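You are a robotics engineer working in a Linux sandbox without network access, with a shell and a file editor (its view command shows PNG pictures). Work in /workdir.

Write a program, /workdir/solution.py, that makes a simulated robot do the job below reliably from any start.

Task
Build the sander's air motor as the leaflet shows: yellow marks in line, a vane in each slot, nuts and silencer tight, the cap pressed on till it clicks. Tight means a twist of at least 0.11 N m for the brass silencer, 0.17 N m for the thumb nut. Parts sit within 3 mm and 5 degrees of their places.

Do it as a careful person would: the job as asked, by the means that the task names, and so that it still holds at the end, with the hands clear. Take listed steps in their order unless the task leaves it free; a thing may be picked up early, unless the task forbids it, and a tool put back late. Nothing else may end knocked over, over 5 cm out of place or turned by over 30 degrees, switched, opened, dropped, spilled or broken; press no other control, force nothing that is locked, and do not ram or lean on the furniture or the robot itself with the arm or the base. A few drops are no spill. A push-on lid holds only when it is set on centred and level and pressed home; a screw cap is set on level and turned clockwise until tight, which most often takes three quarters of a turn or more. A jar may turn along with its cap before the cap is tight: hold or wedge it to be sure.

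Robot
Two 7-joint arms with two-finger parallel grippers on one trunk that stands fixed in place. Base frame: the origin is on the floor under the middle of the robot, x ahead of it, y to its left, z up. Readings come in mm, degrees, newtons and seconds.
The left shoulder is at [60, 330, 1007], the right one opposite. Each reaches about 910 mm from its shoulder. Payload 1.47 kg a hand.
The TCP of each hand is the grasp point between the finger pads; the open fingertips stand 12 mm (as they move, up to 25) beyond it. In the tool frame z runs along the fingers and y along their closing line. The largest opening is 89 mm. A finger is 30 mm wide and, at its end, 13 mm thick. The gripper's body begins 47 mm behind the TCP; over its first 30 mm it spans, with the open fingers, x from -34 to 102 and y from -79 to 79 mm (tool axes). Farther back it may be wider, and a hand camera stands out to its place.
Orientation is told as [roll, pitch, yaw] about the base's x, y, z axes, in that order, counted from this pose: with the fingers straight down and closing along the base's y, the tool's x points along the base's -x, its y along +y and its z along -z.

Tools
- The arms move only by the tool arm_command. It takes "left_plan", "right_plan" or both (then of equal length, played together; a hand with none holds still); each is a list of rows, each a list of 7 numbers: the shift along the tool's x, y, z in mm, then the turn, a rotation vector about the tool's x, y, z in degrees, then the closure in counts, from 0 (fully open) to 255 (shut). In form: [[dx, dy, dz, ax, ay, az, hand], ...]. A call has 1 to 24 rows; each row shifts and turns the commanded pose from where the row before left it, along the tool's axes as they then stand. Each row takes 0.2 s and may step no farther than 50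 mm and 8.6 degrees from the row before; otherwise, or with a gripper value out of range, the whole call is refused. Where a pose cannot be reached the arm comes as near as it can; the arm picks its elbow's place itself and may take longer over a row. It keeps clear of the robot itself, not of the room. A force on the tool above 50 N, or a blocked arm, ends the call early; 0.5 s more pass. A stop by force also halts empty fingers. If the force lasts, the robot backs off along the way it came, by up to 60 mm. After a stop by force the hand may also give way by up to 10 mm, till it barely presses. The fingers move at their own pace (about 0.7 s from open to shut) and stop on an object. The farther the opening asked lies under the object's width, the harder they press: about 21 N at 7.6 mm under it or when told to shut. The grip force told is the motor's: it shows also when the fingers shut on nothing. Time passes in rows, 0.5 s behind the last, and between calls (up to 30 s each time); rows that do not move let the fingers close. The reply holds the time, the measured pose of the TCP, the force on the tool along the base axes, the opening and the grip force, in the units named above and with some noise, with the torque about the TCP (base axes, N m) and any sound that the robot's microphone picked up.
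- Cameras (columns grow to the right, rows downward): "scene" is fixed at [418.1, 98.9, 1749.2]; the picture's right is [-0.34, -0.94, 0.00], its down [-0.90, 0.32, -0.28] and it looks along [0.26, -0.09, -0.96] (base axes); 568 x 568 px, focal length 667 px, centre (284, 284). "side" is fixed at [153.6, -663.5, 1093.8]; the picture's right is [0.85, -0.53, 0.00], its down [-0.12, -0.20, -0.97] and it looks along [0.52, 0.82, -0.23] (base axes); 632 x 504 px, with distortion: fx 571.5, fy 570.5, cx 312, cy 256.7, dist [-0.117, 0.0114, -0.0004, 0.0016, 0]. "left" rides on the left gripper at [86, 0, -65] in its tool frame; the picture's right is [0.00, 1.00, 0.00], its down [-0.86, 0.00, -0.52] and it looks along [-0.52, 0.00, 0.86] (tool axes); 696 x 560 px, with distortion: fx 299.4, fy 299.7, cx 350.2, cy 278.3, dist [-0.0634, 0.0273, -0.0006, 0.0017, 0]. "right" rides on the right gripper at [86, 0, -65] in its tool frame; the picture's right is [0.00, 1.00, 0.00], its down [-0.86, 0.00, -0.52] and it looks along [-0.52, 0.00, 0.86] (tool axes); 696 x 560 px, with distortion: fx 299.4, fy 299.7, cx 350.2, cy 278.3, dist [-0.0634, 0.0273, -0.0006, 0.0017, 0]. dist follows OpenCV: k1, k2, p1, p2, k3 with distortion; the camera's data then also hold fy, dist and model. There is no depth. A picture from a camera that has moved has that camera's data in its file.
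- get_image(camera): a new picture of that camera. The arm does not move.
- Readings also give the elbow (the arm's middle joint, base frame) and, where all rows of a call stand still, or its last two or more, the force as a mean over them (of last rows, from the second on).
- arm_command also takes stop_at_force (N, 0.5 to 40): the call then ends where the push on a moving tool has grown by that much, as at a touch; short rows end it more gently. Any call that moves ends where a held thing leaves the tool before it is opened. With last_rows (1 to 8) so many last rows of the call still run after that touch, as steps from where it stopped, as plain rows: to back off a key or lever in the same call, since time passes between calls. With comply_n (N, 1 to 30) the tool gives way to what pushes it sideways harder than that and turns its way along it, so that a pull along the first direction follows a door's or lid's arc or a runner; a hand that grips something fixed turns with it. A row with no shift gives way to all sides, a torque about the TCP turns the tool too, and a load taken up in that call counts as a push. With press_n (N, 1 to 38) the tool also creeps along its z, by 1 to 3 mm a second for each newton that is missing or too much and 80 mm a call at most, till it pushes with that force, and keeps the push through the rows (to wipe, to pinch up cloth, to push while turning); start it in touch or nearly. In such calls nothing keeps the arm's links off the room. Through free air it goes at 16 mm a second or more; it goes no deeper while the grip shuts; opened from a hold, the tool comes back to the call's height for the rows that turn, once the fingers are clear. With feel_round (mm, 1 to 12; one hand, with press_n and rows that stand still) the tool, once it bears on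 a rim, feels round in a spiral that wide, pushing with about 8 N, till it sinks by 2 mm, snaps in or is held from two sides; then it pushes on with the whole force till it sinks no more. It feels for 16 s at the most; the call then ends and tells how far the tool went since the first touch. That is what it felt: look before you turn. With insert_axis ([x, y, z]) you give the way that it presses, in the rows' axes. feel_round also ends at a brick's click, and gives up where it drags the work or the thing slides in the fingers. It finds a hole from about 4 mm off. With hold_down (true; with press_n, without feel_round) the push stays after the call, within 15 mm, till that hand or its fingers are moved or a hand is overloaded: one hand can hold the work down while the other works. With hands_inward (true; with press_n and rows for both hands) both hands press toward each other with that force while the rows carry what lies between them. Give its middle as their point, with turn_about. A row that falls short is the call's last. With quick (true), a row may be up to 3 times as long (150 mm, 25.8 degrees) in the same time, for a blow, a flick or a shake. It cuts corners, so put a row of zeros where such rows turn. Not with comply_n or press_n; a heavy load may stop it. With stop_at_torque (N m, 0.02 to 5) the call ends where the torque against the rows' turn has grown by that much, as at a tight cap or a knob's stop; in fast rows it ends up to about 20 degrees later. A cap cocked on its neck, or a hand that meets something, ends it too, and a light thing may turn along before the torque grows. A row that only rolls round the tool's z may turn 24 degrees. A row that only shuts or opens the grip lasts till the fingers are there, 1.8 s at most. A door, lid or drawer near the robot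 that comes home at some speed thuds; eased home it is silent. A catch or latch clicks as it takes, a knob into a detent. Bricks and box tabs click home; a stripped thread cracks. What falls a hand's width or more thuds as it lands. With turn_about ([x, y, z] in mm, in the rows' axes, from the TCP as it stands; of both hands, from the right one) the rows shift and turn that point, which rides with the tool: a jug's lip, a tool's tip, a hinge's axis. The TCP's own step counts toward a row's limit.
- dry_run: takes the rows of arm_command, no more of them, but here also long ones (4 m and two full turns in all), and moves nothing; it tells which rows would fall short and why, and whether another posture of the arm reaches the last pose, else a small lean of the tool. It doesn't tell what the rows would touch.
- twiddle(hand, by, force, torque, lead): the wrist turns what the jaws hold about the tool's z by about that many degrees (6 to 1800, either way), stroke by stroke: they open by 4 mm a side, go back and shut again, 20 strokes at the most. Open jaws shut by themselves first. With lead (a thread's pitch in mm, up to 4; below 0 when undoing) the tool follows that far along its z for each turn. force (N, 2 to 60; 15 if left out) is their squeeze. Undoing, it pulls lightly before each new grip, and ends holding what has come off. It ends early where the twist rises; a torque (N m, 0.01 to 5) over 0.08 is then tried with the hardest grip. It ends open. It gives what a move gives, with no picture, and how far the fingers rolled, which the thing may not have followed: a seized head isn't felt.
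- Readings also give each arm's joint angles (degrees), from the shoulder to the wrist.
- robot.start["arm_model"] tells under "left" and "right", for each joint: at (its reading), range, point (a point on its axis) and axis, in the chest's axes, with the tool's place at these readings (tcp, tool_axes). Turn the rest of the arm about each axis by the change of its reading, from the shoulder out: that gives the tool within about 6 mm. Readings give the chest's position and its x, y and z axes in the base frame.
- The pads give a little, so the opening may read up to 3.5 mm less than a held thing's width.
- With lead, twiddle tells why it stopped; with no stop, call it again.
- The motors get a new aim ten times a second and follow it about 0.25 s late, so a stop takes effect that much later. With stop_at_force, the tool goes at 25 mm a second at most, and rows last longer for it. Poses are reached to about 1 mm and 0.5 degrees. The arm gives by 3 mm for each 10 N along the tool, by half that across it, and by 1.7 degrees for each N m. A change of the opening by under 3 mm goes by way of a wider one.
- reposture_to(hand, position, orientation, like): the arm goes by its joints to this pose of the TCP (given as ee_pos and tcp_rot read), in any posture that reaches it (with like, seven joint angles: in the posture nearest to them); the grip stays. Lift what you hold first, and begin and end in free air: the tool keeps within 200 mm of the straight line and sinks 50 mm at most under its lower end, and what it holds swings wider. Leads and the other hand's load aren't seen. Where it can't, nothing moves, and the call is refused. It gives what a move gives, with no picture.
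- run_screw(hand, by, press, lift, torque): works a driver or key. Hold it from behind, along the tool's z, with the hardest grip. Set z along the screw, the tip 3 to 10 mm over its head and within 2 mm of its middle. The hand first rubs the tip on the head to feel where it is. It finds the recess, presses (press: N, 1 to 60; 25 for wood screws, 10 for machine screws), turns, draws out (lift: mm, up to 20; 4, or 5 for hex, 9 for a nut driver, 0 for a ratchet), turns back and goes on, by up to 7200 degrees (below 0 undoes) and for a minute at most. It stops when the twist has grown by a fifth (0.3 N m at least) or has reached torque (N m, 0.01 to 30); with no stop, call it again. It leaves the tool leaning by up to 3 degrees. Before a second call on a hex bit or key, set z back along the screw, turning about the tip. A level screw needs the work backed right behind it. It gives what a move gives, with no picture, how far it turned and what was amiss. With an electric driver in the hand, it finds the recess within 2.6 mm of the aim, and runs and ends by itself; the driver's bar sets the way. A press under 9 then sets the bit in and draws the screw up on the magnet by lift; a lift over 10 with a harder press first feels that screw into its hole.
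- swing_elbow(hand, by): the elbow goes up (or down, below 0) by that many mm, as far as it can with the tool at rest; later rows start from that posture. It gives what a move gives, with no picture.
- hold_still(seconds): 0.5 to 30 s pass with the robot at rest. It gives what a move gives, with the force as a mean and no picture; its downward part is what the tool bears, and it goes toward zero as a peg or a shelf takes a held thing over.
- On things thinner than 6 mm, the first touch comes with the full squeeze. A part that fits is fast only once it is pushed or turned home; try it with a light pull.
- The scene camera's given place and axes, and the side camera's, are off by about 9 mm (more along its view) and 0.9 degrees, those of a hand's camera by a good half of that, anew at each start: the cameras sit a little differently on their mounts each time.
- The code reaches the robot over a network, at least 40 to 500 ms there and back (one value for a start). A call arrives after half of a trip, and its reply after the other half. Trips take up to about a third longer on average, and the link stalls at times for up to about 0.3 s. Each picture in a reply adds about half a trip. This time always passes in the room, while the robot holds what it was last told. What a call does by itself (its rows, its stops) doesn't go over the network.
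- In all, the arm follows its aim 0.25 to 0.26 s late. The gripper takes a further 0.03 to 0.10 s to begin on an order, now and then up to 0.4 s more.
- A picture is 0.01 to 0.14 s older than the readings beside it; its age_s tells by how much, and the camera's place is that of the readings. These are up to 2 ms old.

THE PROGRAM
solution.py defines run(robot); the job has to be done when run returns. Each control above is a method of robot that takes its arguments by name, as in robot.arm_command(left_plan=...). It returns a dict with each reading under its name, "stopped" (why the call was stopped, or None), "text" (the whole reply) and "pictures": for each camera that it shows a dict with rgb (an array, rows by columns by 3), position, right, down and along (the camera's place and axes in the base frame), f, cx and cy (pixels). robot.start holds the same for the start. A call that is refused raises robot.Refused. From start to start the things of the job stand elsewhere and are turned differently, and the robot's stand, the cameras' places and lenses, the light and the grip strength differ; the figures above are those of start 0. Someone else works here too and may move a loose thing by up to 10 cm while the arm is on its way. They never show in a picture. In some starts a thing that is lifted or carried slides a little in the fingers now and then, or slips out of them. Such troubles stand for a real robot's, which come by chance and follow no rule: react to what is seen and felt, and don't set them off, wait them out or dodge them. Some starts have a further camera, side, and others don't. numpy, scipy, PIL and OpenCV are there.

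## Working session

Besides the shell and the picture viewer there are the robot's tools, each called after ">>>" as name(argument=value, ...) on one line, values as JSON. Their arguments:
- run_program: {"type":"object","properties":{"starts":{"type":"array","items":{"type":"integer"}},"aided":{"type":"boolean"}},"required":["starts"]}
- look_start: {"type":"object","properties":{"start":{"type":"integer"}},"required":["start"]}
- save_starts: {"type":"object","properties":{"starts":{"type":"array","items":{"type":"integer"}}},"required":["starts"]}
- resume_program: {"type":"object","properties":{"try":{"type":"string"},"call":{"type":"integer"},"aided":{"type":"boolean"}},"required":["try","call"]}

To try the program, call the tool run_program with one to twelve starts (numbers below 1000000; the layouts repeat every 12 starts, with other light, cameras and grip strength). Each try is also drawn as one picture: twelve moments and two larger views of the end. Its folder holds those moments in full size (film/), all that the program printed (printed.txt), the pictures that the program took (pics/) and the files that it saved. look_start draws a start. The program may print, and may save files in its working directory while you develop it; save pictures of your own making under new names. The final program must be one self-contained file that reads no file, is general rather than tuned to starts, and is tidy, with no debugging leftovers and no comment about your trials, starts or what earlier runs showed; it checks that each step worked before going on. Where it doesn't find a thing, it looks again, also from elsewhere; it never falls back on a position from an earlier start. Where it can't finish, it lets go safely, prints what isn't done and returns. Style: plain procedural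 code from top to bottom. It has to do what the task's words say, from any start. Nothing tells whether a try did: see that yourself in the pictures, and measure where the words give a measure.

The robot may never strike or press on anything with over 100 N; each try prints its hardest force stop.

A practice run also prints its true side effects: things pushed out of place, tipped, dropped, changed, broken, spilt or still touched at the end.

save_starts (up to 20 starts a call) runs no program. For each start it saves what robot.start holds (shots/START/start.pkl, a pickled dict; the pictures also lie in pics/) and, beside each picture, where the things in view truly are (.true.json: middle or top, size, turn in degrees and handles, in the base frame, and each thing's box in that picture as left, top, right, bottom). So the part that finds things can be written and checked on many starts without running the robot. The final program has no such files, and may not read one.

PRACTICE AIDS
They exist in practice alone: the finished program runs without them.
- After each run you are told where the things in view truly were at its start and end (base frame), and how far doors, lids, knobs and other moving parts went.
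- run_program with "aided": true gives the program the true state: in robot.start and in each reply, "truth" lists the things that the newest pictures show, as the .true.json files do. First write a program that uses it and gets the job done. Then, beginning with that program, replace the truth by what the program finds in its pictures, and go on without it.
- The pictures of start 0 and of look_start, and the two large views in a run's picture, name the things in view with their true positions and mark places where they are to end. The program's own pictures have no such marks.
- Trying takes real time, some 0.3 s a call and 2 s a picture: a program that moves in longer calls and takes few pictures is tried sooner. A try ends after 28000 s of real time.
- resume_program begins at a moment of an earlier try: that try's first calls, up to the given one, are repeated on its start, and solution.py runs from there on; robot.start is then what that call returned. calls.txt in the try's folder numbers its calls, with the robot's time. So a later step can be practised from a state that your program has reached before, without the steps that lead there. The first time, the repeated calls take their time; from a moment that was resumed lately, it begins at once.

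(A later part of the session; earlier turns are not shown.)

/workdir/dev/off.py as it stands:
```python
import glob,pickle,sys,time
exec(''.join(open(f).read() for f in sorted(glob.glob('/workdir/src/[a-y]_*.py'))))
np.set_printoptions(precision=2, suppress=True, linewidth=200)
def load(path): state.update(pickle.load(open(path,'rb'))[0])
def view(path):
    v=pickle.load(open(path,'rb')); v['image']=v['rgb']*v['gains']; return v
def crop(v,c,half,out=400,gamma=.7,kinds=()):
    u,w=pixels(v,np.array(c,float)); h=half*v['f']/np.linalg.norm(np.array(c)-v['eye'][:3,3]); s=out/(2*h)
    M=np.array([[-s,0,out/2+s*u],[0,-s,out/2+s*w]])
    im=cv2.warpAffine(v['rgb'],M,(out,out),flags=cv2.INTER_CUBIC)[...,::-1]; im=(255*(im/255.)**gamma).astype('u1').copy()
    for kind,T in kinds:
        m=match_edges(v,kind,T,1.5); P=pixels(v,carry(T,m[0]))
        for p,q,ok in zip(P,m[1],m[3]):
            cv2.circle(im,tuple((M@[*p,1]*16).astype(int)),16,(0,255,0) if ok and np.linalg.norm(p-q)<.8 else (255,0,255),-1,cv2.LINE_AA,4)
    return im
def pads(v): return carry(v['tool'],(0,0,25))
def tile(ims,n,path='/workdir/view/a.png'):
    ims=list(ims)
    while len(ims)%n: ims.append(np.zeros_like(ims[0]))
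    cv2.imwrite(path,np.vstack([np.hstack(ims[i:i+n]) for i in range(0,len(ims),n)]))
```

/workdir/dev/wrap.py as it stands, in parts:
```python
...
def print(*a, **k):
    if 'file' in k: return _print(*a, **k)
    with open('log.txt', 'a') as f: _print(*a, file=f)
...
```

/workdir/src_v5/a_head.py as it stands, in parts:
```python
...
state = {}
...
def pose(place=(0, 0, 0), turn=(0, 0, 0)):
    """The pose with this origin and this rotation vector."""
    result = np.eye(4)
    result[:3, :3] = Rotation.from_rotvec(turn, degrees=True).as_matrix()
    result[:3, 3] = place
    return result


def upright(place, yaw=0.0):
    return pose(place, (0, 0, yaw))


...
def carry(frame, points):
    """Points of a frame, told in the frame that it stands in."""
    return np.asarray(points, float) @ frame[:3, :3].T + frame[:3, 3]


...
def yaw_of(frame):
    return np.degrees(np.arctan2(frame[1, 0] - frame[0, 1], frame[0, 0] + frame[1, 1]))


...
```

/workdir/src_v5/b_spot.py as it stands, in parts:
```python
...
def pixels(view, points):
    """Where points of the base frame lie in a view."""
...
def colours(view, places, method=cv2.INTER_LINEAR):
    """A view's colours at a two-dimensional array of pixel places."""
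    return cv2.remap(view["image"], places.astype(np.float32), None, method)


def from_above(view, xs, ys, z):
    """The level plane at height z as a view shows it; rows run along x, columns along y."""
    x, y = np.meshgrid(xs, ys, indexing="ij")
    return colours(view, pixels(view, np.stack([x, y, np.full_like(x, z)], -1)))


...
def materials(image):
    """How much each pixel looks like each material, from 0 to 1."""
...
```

```bash
cd /workdir && sed -n '/^== rotor/,$p' runs/031_start117/log.txt | cut -c1-190 | grep -v "^    rotor" | head -40; grep -c "^    rotor" runs/031_start117/log.txt; sed -n '/^== rotor/,/^== cyl/p' runs/031_start114/log.txt | grep -E "drag|exam|grasp" | cut -c1-150 | head -24; ls runs/031_start117/v*.pkl | tr '\n' ' ' | sed 's#runs/031_start117/##g'
```

```text
== rotor
  rotor seen 0.74 off 2.3 [870.44 170.84 749.91] [  0.    0.  -42.1]
  grasp rotor left w 40.0 cost 25 lean 35 droop 0.47 roll 157 -> lean 35 droop 0.39 roll 114 tilt 0 at [680.  59. 756.]
  down [-1.26 -0.15 -1.94] [-0.9 -0.1  0.2] [-0.1, 66.4, 17.7, 56.7, -5.9, 25.7, -20.0]
rotor: the rotor slipped in the fingers; trying again
  rotor seen 0.10 off 9.1 [868.81 179.84 749.91] [  0.    0.  -12.2]
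rotor: the rotor could not be gripped; trying again
  survey bearing 2 [572.   176.25 739.91] [0. 0. 0.]
  survey rotor block [857.62 148.62 739.91] [  0.    0.  -21.4]
  survey cylinder [733.   233.   739.91] [0. 0. 4.]
  survey vane block [ 558.24 -193.5   739.91] [ 0.   0.  -4.5]
  survey plate [ 722.43 -195.    739.91] [ 0.   0.  -1.8]
  survey nut 1 [765.5   -4.5  739.91] [0. 0. 0.]
  survey nut 2 [ 770.25 -100.25  739.91] [0. 0. 0.]
  survey cap [ 745.25 -315.75  739.91] [0. 0. 0.]
  survey rotor block [854.75 149.25 739.91] [  0.    0.  -19.9]
Traceback (most recent call last):
  File "solution.py", line 2006, in persist
    _persist(title, step, *a)
    ~~~~~~~~^^^^^^^^^^^^^^^^^
  File "solution.py", line 1919, in persist
    return step(*arguments)
  File "solution.py", line 1749, in fit_rotor
    hand, place = fetch("rotor", spun(pose((0, 0, ROTOR_Z))), 22)
                  ~~~~~^^^^^^^^^^^^^^^^^^^^^^^^^^^^^^^^^^^^^^^^^^
  File "solution.py", line 1521, in fetch
    find(kind)
    ~~~~^^^^^^
  File "solution.py", line 1376, in find
    raise Trouble(f"the {kind} is nowhere to be seen")
<run_path>.Trouble: the rotor is nowhere to be seen

Stopped: the rotor is nowhere to be seen. Not done: rotor, cylinder, vane 1, vane 2, vane 3, vane 4, vane 5, settling the vanes, end plate, upper bearing, nut 1, nut 2, tightening nut 1, tig
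== clearing the hands
SAVED 99 call 127 sim 303.9 real 495
  PULL 1 0.0 [-1.   0.3  0.8] None
  PULL 2 1.3 [ 0.3  0.3 -1. ] None
  PULL 3 2.1 [-0.1 -0.7 -0.5] None
  PULL 4 2.5 [ 0.1  1.  -0.4] None
  PULL 5 3.3 [ 0.  -0.7  0. ] None
8
  grasp rotor left w 40.0 cost 10 lean 15 droop 0.78 roll 160 -> lean 15 droop 0.61 roll 156 tilt 0 at [680.  60. 756.]
  examined rotor tilt 90 middle [892.01 164.64 759.62] [888.23 128.33 759.62] [-64.9  72.   64.9]
  drag rotor left [-20.71  77.27   0.  ] lean 50.0 0.14426679219059224 [-0.3  0.7  0.5]
  dragged [-22.09  78.03 -31.36] [-0.1  0.3  0.8]
  examined rotor tilt 90 middle [899.15 186.85 759.64] [895.22 150.57 759.63] [-64.7  72.1  64.7]
  drag rotor left [-40.    69.28   0.  ] lean 50.0 -0.17742011791699497 [ 0.1 -0.2  0.9]
  dragged [-39.74  69.38 -24.98] [0.3 0.1 0.1]
  examined rotor tilt 90 middle [889.51 207.83 759.65] [882.29 172.05 759.66] [-60.8  74.3  60.8]
  drag rotor left [-40.    69.28   0.  ] lean 50.0 -0.19394765949027715 [ 0.3 -0.4  0.5]
  dragged [-41.01  70.11 -32.69] [1.  0.4 0.4]
  examined rotor tilt 90 middle [883.32 215.4  759.65] [870.84 181.1  759.64] [-54.3  77.6  54.3]
  drag rotor left [-40.    69.28   0.  ] lean 50.0 0.1136288951224742 [0.4 0.1 1.3]
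  dragged [-39.57  66.44 -36.49] [ 1.9 -2.3  4.8]
  examined rotor tilt 90 middle [891.68 222.76 759.65] [878.81 188.6  759.66] [-53.8  77.8  53.8]
  drag rotor left [-56.57  56.57   0.  ] lean 50.0 -0.1940919705371016 [ 0.7 -0.6  1.4]
  dragged [-56.77  56.98 -34.89] [ 1.  -2.4  2. ]
  examined rotor tilt 90 middle [884.25 230.8  759.68] [869.95 197.22 759.68] [-52.   78.7  52. ]
  drag rotor left [-56.57  56.57   0.  ] lean 50.0 -0.11886349223652815 [-0.1  0.   0.8]
  dragged [-56.1   55.75 -29.02] [ 0.  -0.6 -0.2]
  examined rotor tilt 90 middle [873.04 240.9  759.62] [857.44 207.9  759.62] [-50.3  79.4  50.3]
  drag rotor left [-69.28  40.     0.  ] lean 50.0 0.040387533229022665 [ 1.2 -0.4  0.5]
  dragged [-69.19  40.54 -31.66] [0.4 0.1 0.8]
  examined rotor tilt 90 middle [863.57 245.23 759.64] [848.   212.22 759.63] [-50.4  79.4  50.4]
  drag rotor left [-77.27  20.71   0.  ] lean 24.99999999999997 -0.18426868174367428 [ 0.  -1.2  0.6]
v0004.pkl v0006.pkl v0008.pkl v0010.pkl v0012.pkl v0014.pkl v0020.pkl v0022.pkl v0024.pkl v0026.pkl v0028.pkl v0033.pkl v0035.pkl v0041.pkl v0044.pkl v0051.pkl v0053.pkl v0061.pkl v0063.pkl v0065.pkl v0067.pkl v0069.pkl v0072.pkl v0075.pkl v0078.pkl v0081.pkl v0083.pkl v0085.pkl v0087.pkl v0091.pkl v0093.pkl v0095.pkl v0097.pkl v0100.pkl v0103.pkl v0105.pkl v0107.pkl v0109.pkl v0111.pkl v0113.pkl v0115.pkl v0118.pkl v0120.pkl v0122.pkl v0124.pkl v0125.pkl 
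```

View /workdir/runs/031_start117/film.png

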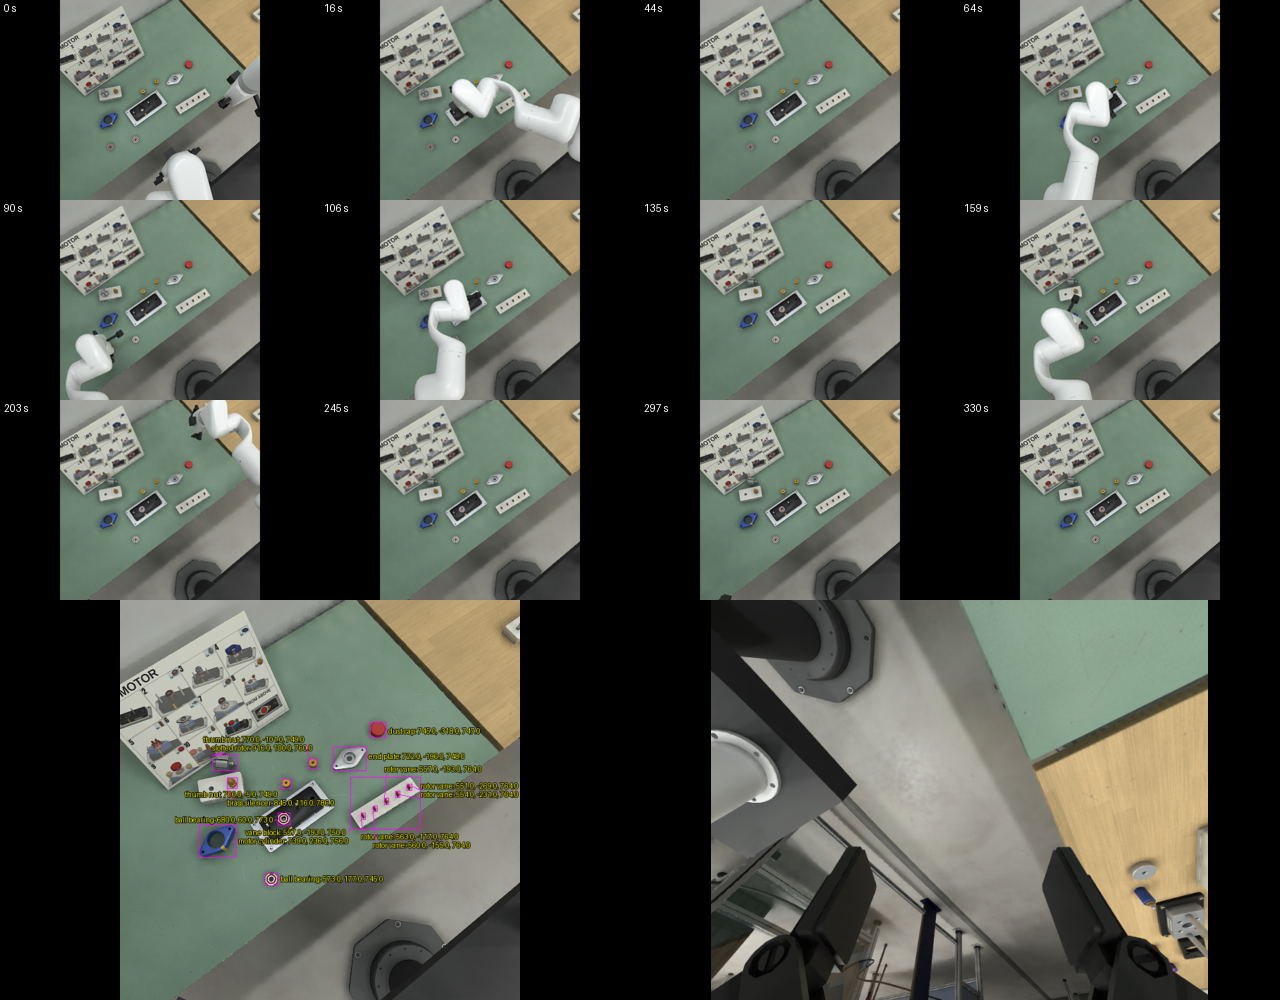

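```bash
cd /workdir && export OMP_NUM_THREADS=1; sed -n '/^5[3-9] /p;/^6[0-1] /p' runs/031_start117/trace.txt | sed -E 's/ J \[[^]]*\]//; s/arm_com //' | cut -c1-230; echo;  awk '$1>=53 && $1<=61' runs/031_start114/trace.txt | sed -E 's/ J \[[^]]*\]//; s/arm_com //' | cut -c1-230; grep "^    rotor" runs/031_start117/log.txt | cut -c1-100 | head -4
cat > dev/r3.py <<'E'
exec(open('/workdir/dev/off.py').read())
d='/workdir/runs/031_start117'
ims=[]
for n in (65,67,69,72,75,78,81,83):
    v=view(f'{d}/v{n:04d}.pkl')
    ims.append(crop(v,(916,100,760),90,out=300))
tile(ims,4)
E
python3 dev/r3.py
```

```text
54 119.8 l 2  [864.2, 175.1, 830.9] [-0.1, 34.8, 152.9] F [-1.0, -0.2, 0.2] T [0.03, 0.01, 0.01] w 54.5 0.1 
55 121.7 l 6 {'stop_at_force': 6} [862.7, 174.0, 805.3] [-0.1, 34.7, 152.9] F [-0.9, -0.1, 0.2] T [0.0, -0.01, 0.02] w 54.5 0.0 
56 123.2 l 1  [862.9, 175.0, 805.8] [0.0, 34.8, 153.0] F [0.4, -0.5, 2.0] T [-0.04, 0.04, 0.0] w 39.4 20.3 
57 124.4 l 3  [862.6, 174.8, 834.8] [-0.1, 34.6, 153.0] F [0.7, -0.2, -3.0] T [0.0, 0.04, 0.03] w 39.4 20.9 
58 126.5 l 16  [816.1, 147.1, 916.2] [-1.1, 33.2, 140.4] F [-0.7, 0.8, 0.8] T [0.0, 0.0, 0.02] w 0.0 17.4 stopped in row 8 (left hand): the held thing left the tool; the comman
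59 127.4 l 1  [816.1, 147.0, 916.7] [-1.0, 33.0, 140.4] F [-1.1, 0.9, 0.1] T [0.01, 0.04, 0.0] w 0.0 17.4 
60 129.9 l 5  [864.4, 174.3, 847.5] [0.3, 34.7, 153.2] F [1.1, 0.3, 0.2] T [0.02, 0.02, -0.04] w 70.4 0.2 

53 125.7 l 2  [796.9, 161.1, 831.0] [0.4, 15.0, 149.4] F [0.2, -0.6, 0.3] T [-0.06, 0.01, 0.0] w 54.3 0.1 
54 127.5 l 6 {'stop_at_force': 6} [796.8, 160.7, 807.4] [0.4, 15.0, 149.4] F [0.4, 1.0, 0.8] T [0.04, -0.02, 0.01] w 54.3 0.0 
55 129.3 l 1  [796.7, 160.8, 807.6] [0.1, 15.1, 149.0] F [0.0, -0.1, 0.8] T [0.03, -0.02, -0.01] w 39.8 20.8 
56 130.6 l 3  [796.1, 159.9, 837.2] [0.1, 15.0, 149.1] F [0.5, 0.1, -3.1] T [0.0, 0.02, -0.01] w 39.8 20.6 
57 132.9 l 12  [713.1, 86.8, 918.9] [-0.1, 15.1, 138.7] F [-0.2, -1.1, 0.3] T [0.15, -0.03, 0.04] w 0.3 17.4 stopped in row 9 (left hand): the held thing left the tool; the comman
58 133.8 l 1  [715.5, 90.4, 919.3] [-0.3, 15.0, 139.0] F [-0.9, -0.3, 0.5] T [-0.01, 0.01, 0.0] w 0.3 17.6 
59 137.0 l 6  [798.5, 161.4, 848.7] [-0.3, 14.9, 148.9] F [0.6, 0.1, 0.7] T [0.01, 0.01, 0.02] w 70.3 0.0 
61 141.5 l 16  [398.0, 470.3, 998.9] [0.1, 0.2, 120.1] F [-0.2, -0.6, -0.6] T [0.02, 0.01, -0.02] w 70.3 0.1 
    rotor (0, 90, 0) 1 score -12 iou 0.21 share 0.19 of 276 tilt 90 low 739.9
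    rotor (0, 90, 0) 1 score -14 iou 0.20 share 0.16 of 275 tilt 90 low 739.9
    rotor (0, 90, 0) 0.75 score -1004 iou 0.19 share 0.28 of 273 tilt 94 low 719.8
    rotor (0, 90, 0) 0.75 score -1009 iou 0.22 share 0.19 of 277 tilt 95 low 725.2
```

View /workdir/view/a.png

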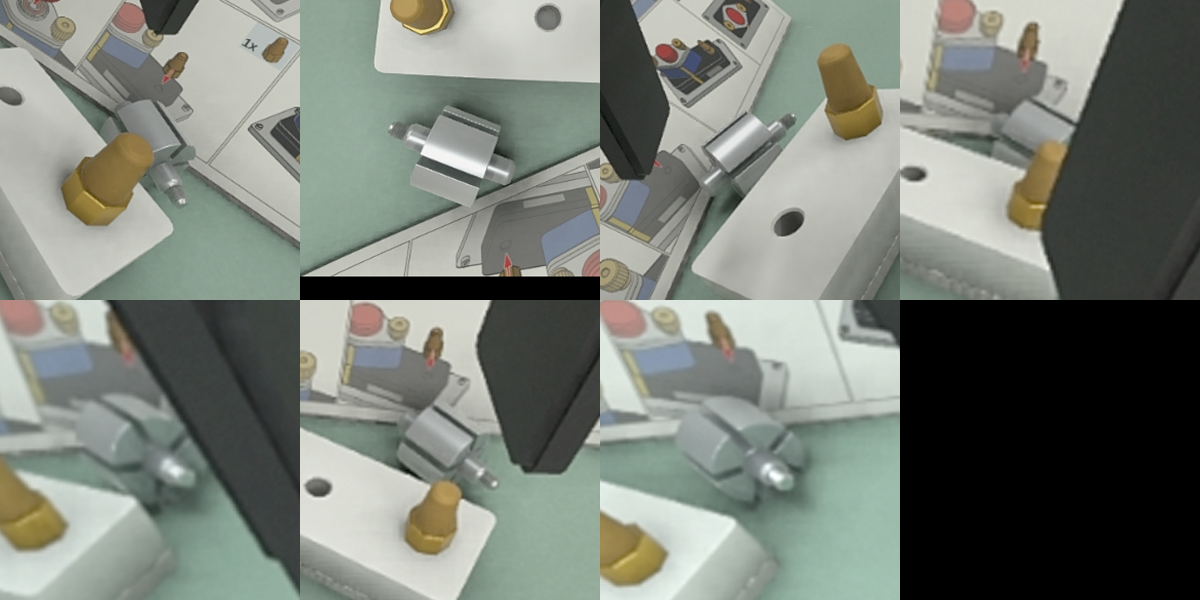

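```bash
cd /workdir && export OMP_NUM_THREADS=1
cat > dev/r4.py <<'E'
exec(open('/workdir/dev/off.py').read())
ims=[]
for d in sorted(glob.glob('/workdir/runs/031_*')):
    load(d+'/state_1.pkl')
    fs=sorted(glob.glob(d+'/v*.pkl'))
    vs=[v for v in map(view,fs[:14]) if 'tool' not in v]
    v=vs[-1]
    xs,ys=np.arange(400,1150,3.),np.arange(-600,700,3.)
    im=from_above(v,xs,ys,740)
    m=materials(im)['mat']
    im=np.clip(im,0,255).astype('u1')[...,::-1].copy()
    for x in (500,700,900,1100): im[int((x-400)/3),::4]=(0,0,255)
    for y in (-400,0,400): im[::4,int((y+600)/3)]=(0,0,255)
    ims.append(im[::-1,::-1])
tile(ims,3)
E
python3 dev/r4.py
```

```text
(no output)
```

View /workdir/view/a.png

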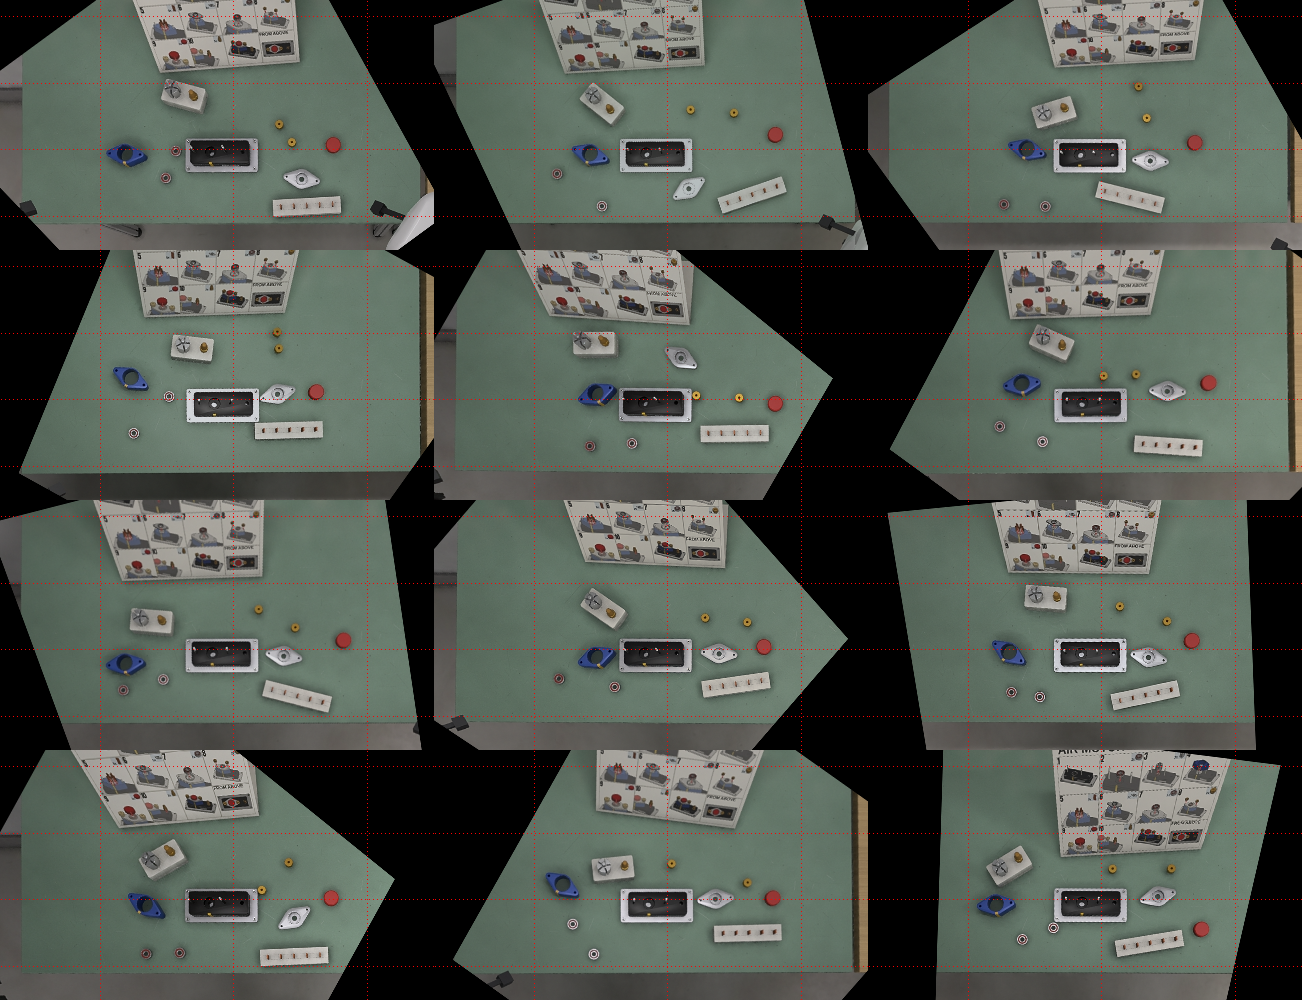

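```bash
cd /workdir && cat dev/mc.py dev/case.py | cut -c1-200; python3 -c "import mujoco" 2>&1 | tail -1; nproc
```

```text
__name__='x'
exec(open('/workdir/dev/seq.py').read())
for d in sys.argv[1:]:
    rng=np.random.default_rng(int(d.split('start')[1]))
    for name,step in (('bearing 1',1),('rotor',2),('cylinder',3),('vane 2',4),('vane 4',4),('plate',4),('nut 1',4),('cap',4),('silencer',4)):
        for rep in range(3):
            load(f'/workdir/runs/{d}/state_{step}.pkl'); kind=kind_of(name)
            if name not in state['things']: continue
            if kind in ('nut','cap','silencer'):
                for n in list(state['things']):
                    if kind_of(n) in ('vane','plate','bearing') and n not in state['taken']: del state['things'][n]
            org=state['things'].pop(name)
            while True:
                lying=pose(turn=RESTS[kind][rng.integers(len(RESTS[kind]))])@pose((0,0,-MIDDLE[kind]))
                a=rng.uniform(0,6.28); r=rng.uniform(20,110)
                T=upright((org[0,3]+r*np.cos(a),org[1,3]+r*np.sin(a),0),rng.uniform(0,360))@lying; T=raised(T,state['bench']-lowest(kind,T))
                if distance_to_things(carry(T,np.vstack(SOLIDS[kind]))[None]).min()>0 and T[0,3]<880: break
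            res=sequence(name,T,False)
            print(d,name,round(tilt_of(T)),T[:2,3].round(),res,flush=True)
            if res[-1]=='X': pickle.dump((d,step,name,T,{k:v for k,v in state['things'].items() if k!=name}),open(f'/tmp/fail_{d}_{kind}_{rep}.pkl','wb'))
exec(open('/workdir/dev/off.py').read())
import re
show=lambda *a:None
def case(d,name,k=0):
    """state as it was at the k-th examine of name; gives the three views"""
    d='/workdir/runs/'+d+'/'
    log=open(d+'log.txt').read(); m=list(re.finditer(r'examined '+name+r' tilt.*\] \[(.*?)\] \[(.*?)\]',log))
    at=m[k].start() if m else len(log)
    saved=re.findall(r'SAVED (\d+) call (\d+)',log[:at])[-1]; load(d+f'state_{saved[0]}.pkl')
    frame=pose(*[[float(x) for x in g.split()] for g in m[k].groups()]) if m else None
    vs=[view(p) for p in sorted(glob.glob(d+'v*.pkl')) if int(p[-8:-4])>int(saved[1])][:60]
    vs=[v for v in vs if name not in v['things'] and 'tool' in v and not v['held'] and v['opening']>80]
    if frame is not None: vs=[v for v in vs if gap(v['tool'],frame)<90]
    state['things']=dict(vs[0]['things'])
    return vs[:3],frame
2
```

```bash
cd /workdir && cat dev/seq.py | cut -c1-220; grep -l "examined" runs/0{27,28,29,30,31}_*/log.txt | wc -l; grep -h "examined" runs/0{27,28,29,30,31}_*/log.txt | awk '{print $2}' | sort | uniq -c
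```

```text
exec(open('/workdir/dev/case.py').read())
def desc(p):
    if not p: return None
    if 'way' in p: return f"drag {p['hand']} cost {p['cost']:.0f} way {p['way']} lean {180-tilt_of(p['start']):.0f} clear {clearance([p['start']],0,p['name'])}"
    g=state['things'][p['name']]@p['grip']; e=p['target']@p['grip']
    return f"{p['hand']} w {p['width']} cost {p['cost']:.0f} lean {180-tilt_of(g):.0f} -> {180-tilt_of(e):.0f} tilt {tilt_of(p['target']):.0f} fall {lowest(kind_of(p['name']),p['target'])-state['bench']:.1f} at {p['targe
def settle(kind,T):
    t=tilt_of(T); new={'nut':{105:90},'cap':{55:0},'plate':{60:0,75:0}}.get(kind,{}).get(round(t),t)
    m=middle_of(kind,T)
    if abs(new-t)>1:
        ax=np.cross(T[:3,2],(0,0,1)); T=pose(m,ax/np.linalg.norm(ax)*(t-new))@pose(-m)@T
    return raised(T,state['bench']-lowest(kind,T))
PLACES=dict(bearing=spun(pose((0,0,-2.2))),rotor=spun(pose((0,0,ROTOR_Z))),cylinder=[pose()],vane=spun(slot(228),180),plate=spun(pose((0,0,PLATE_Z)),180),nut=[f for y in STUD_Y for f in spun(pose((0,y,NUT_Z+4)))],cap=spu
def sequence(name,fr,talk=True):
    kind=kind_of(name); hands=['right'] if kind=='vane' else HANDS; out=''
    for k in range(6):
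        state['things'][name]=fr; state['strayed'][name]=fr[:3,3]; t=time.time()
        p=easiest(best_grasp(h,name,state['things']['housing']@np.array(PLACES[kind]),0) for h in hands)
        if p:
            if talk: print('  final',desc(p))
            return out+'F'
        p=easiest(best_grasp(h,name,*resting_places(h,name,hands)) for h in HANDS) or easiest(best_drag(h,name) for h in HANDS)
        if talk: print('  ',desc(p),round(time.time()-t,1))
        if not p: return out+'X'
        out+='d' if 'way' in p else 's'
        fr=pose(p['way'])@fr if 'way' in p else settle(kind,p['target'])
    return out+'X'
if __name__=='__main__':
  for dd,name in (('027_start0','nut 1'),('027_start3','rotor'),('027_start6','plate'),('027_start7','vane 4'),('027_start1','cap')):
    vs,fr=case(dd,name); print(name,tilt_of(fr).round(),fr[:3,3]); sequence(name,fr)
23
      4 bearing
      7 cap
      3 cylinder
     55 nut
     35 plate
     26 rotor
     13 silencer
     40 vane
```

```bash
cd /workdir && export OMP_NUM_THREADS=1; cp -r src src_v6; cat > dev/ed1.py <<'E'
exec(open('/workdir/dev/ed.py').read())
s=open('/workdir/src/b_spot.py').read()
open('/workdir/src/b_spot.py','w').write(s.rstrip('\n')+'''


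def spot_leaflet(view):
    """The middle of the leaflet's foot, which is the longest straight edge with mat before it and paper behind."""
    x, y = np.meshgrid(np.arange(-150, 150, 1.5), np.arange(-600, 600, 4.0), indexing="ij")
    points, options = np.stack([x, y, 0 * x], -1), []
    for yaw in np.arange(-15, 15.1, 0.5):
        frame = upright((900, 0, state["bench"]), yaw)
        image = colours(view, pixels(view, carry(frame, points)))
        edge = cv2.blur((image[2:] - image[:-2]).mean(-1) * materials(image[:-2])["mat"], (105, 1))
        row, column = np.unravel_index(edge.argmax(), edge.shape)
        options.append((edge.max(), frame @ pose(points[row + 1, column])))
    return max(options, key=lambda option: option[0])
''')
E
python3 dev/ed1.py; cat > dev/r4.py <<'E'
exec(open('/workdir/dev/off.py').read())
ims=[]
for d in sorted(glob.glob('/workdir/runs/03[01]_*')):
    load(d+'/state_1.pkl')
    fs=sorted(glob.glob(d+'/v*.pkl'))
    vs=[v for v in map(view,fs[:14]) if 'tool' not in v]
    v=vs[-1]; t=time.time()
    s,L=spot_leaflet(v); print(d[-3:],round(s),L[:2,3].round(),yaw_of(L).round(1),round(time.time()-t,1),end=' | ')
    if '031' in d:
        im=v['rgb'][...,::-1].copy(); im=cv2.resize(im,None,fx=1,fy=1)
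        P=pixels(v,carry(L,[(162,210,249),(0,210,0),(0,-210,0),(162,-210,249)]))
        cv2.polylines(im,[(P*16).astype(np.int32)],True,(0,0,255),1,cv2.LINE_AA,4)
        c=pixels(v,carry(L,(40,0,40))).astype(int); x0=int(np.clip(c[0]-200,0,168)); y0=int(np.clip(c[1]-120,0,568-240))
        ims.append(im[y0:y0+240,x0:x0+400])
tile(ims,3)
E
python3 dev/r4.py
```

```text
100 51 [946.   7.] 4.0 0.8 | 101 51 [940.  98.] 3.0 0.8 | 102 39 [958. -69.] 3.5 0.8 | 103 63 [954.  53.] 1.5 0.8 | 104 60 [932. 147.] -3.0 0.8 | 105 67 [946.  66.] 2.0 0.8 | 106 60 [914. 125.] 2.0 0.8 | 107 57 [952.  38.] -2.0 0.8 | 108 46 [928.  72.] -0.5 0.8 | 109 57 [932. 131.] 4.5 0.8 | 110 58 [941.   3.] -7.0 0.8 | 111 45 [838. -87.] 3.0 0.8 | 112 66 [946.  12.] 4.5 0.8 | 113 42 [939.  99.] 3.5 0.8 | 114 45 [958. -69.] 3.0 0.8 | 115 64 [954.  58.] 2.0 0.8 | 116 48 [937. 146.] -4.0 0.8 | 117 55 [947.  62.] 2.0 0.8 | 118 44 [912. 125.] 2.0 0.8 | 119 56 [953.  38.] -2.5 0.8 | 120 64 [929.  68.] -0.5 0.8 | 121 61 [932. 131.] 5.0 0.8 | 122 43 [939.   7.] -7.5 0.8 | 123 55 [839. -88.] 3.5 0.8 | 
```

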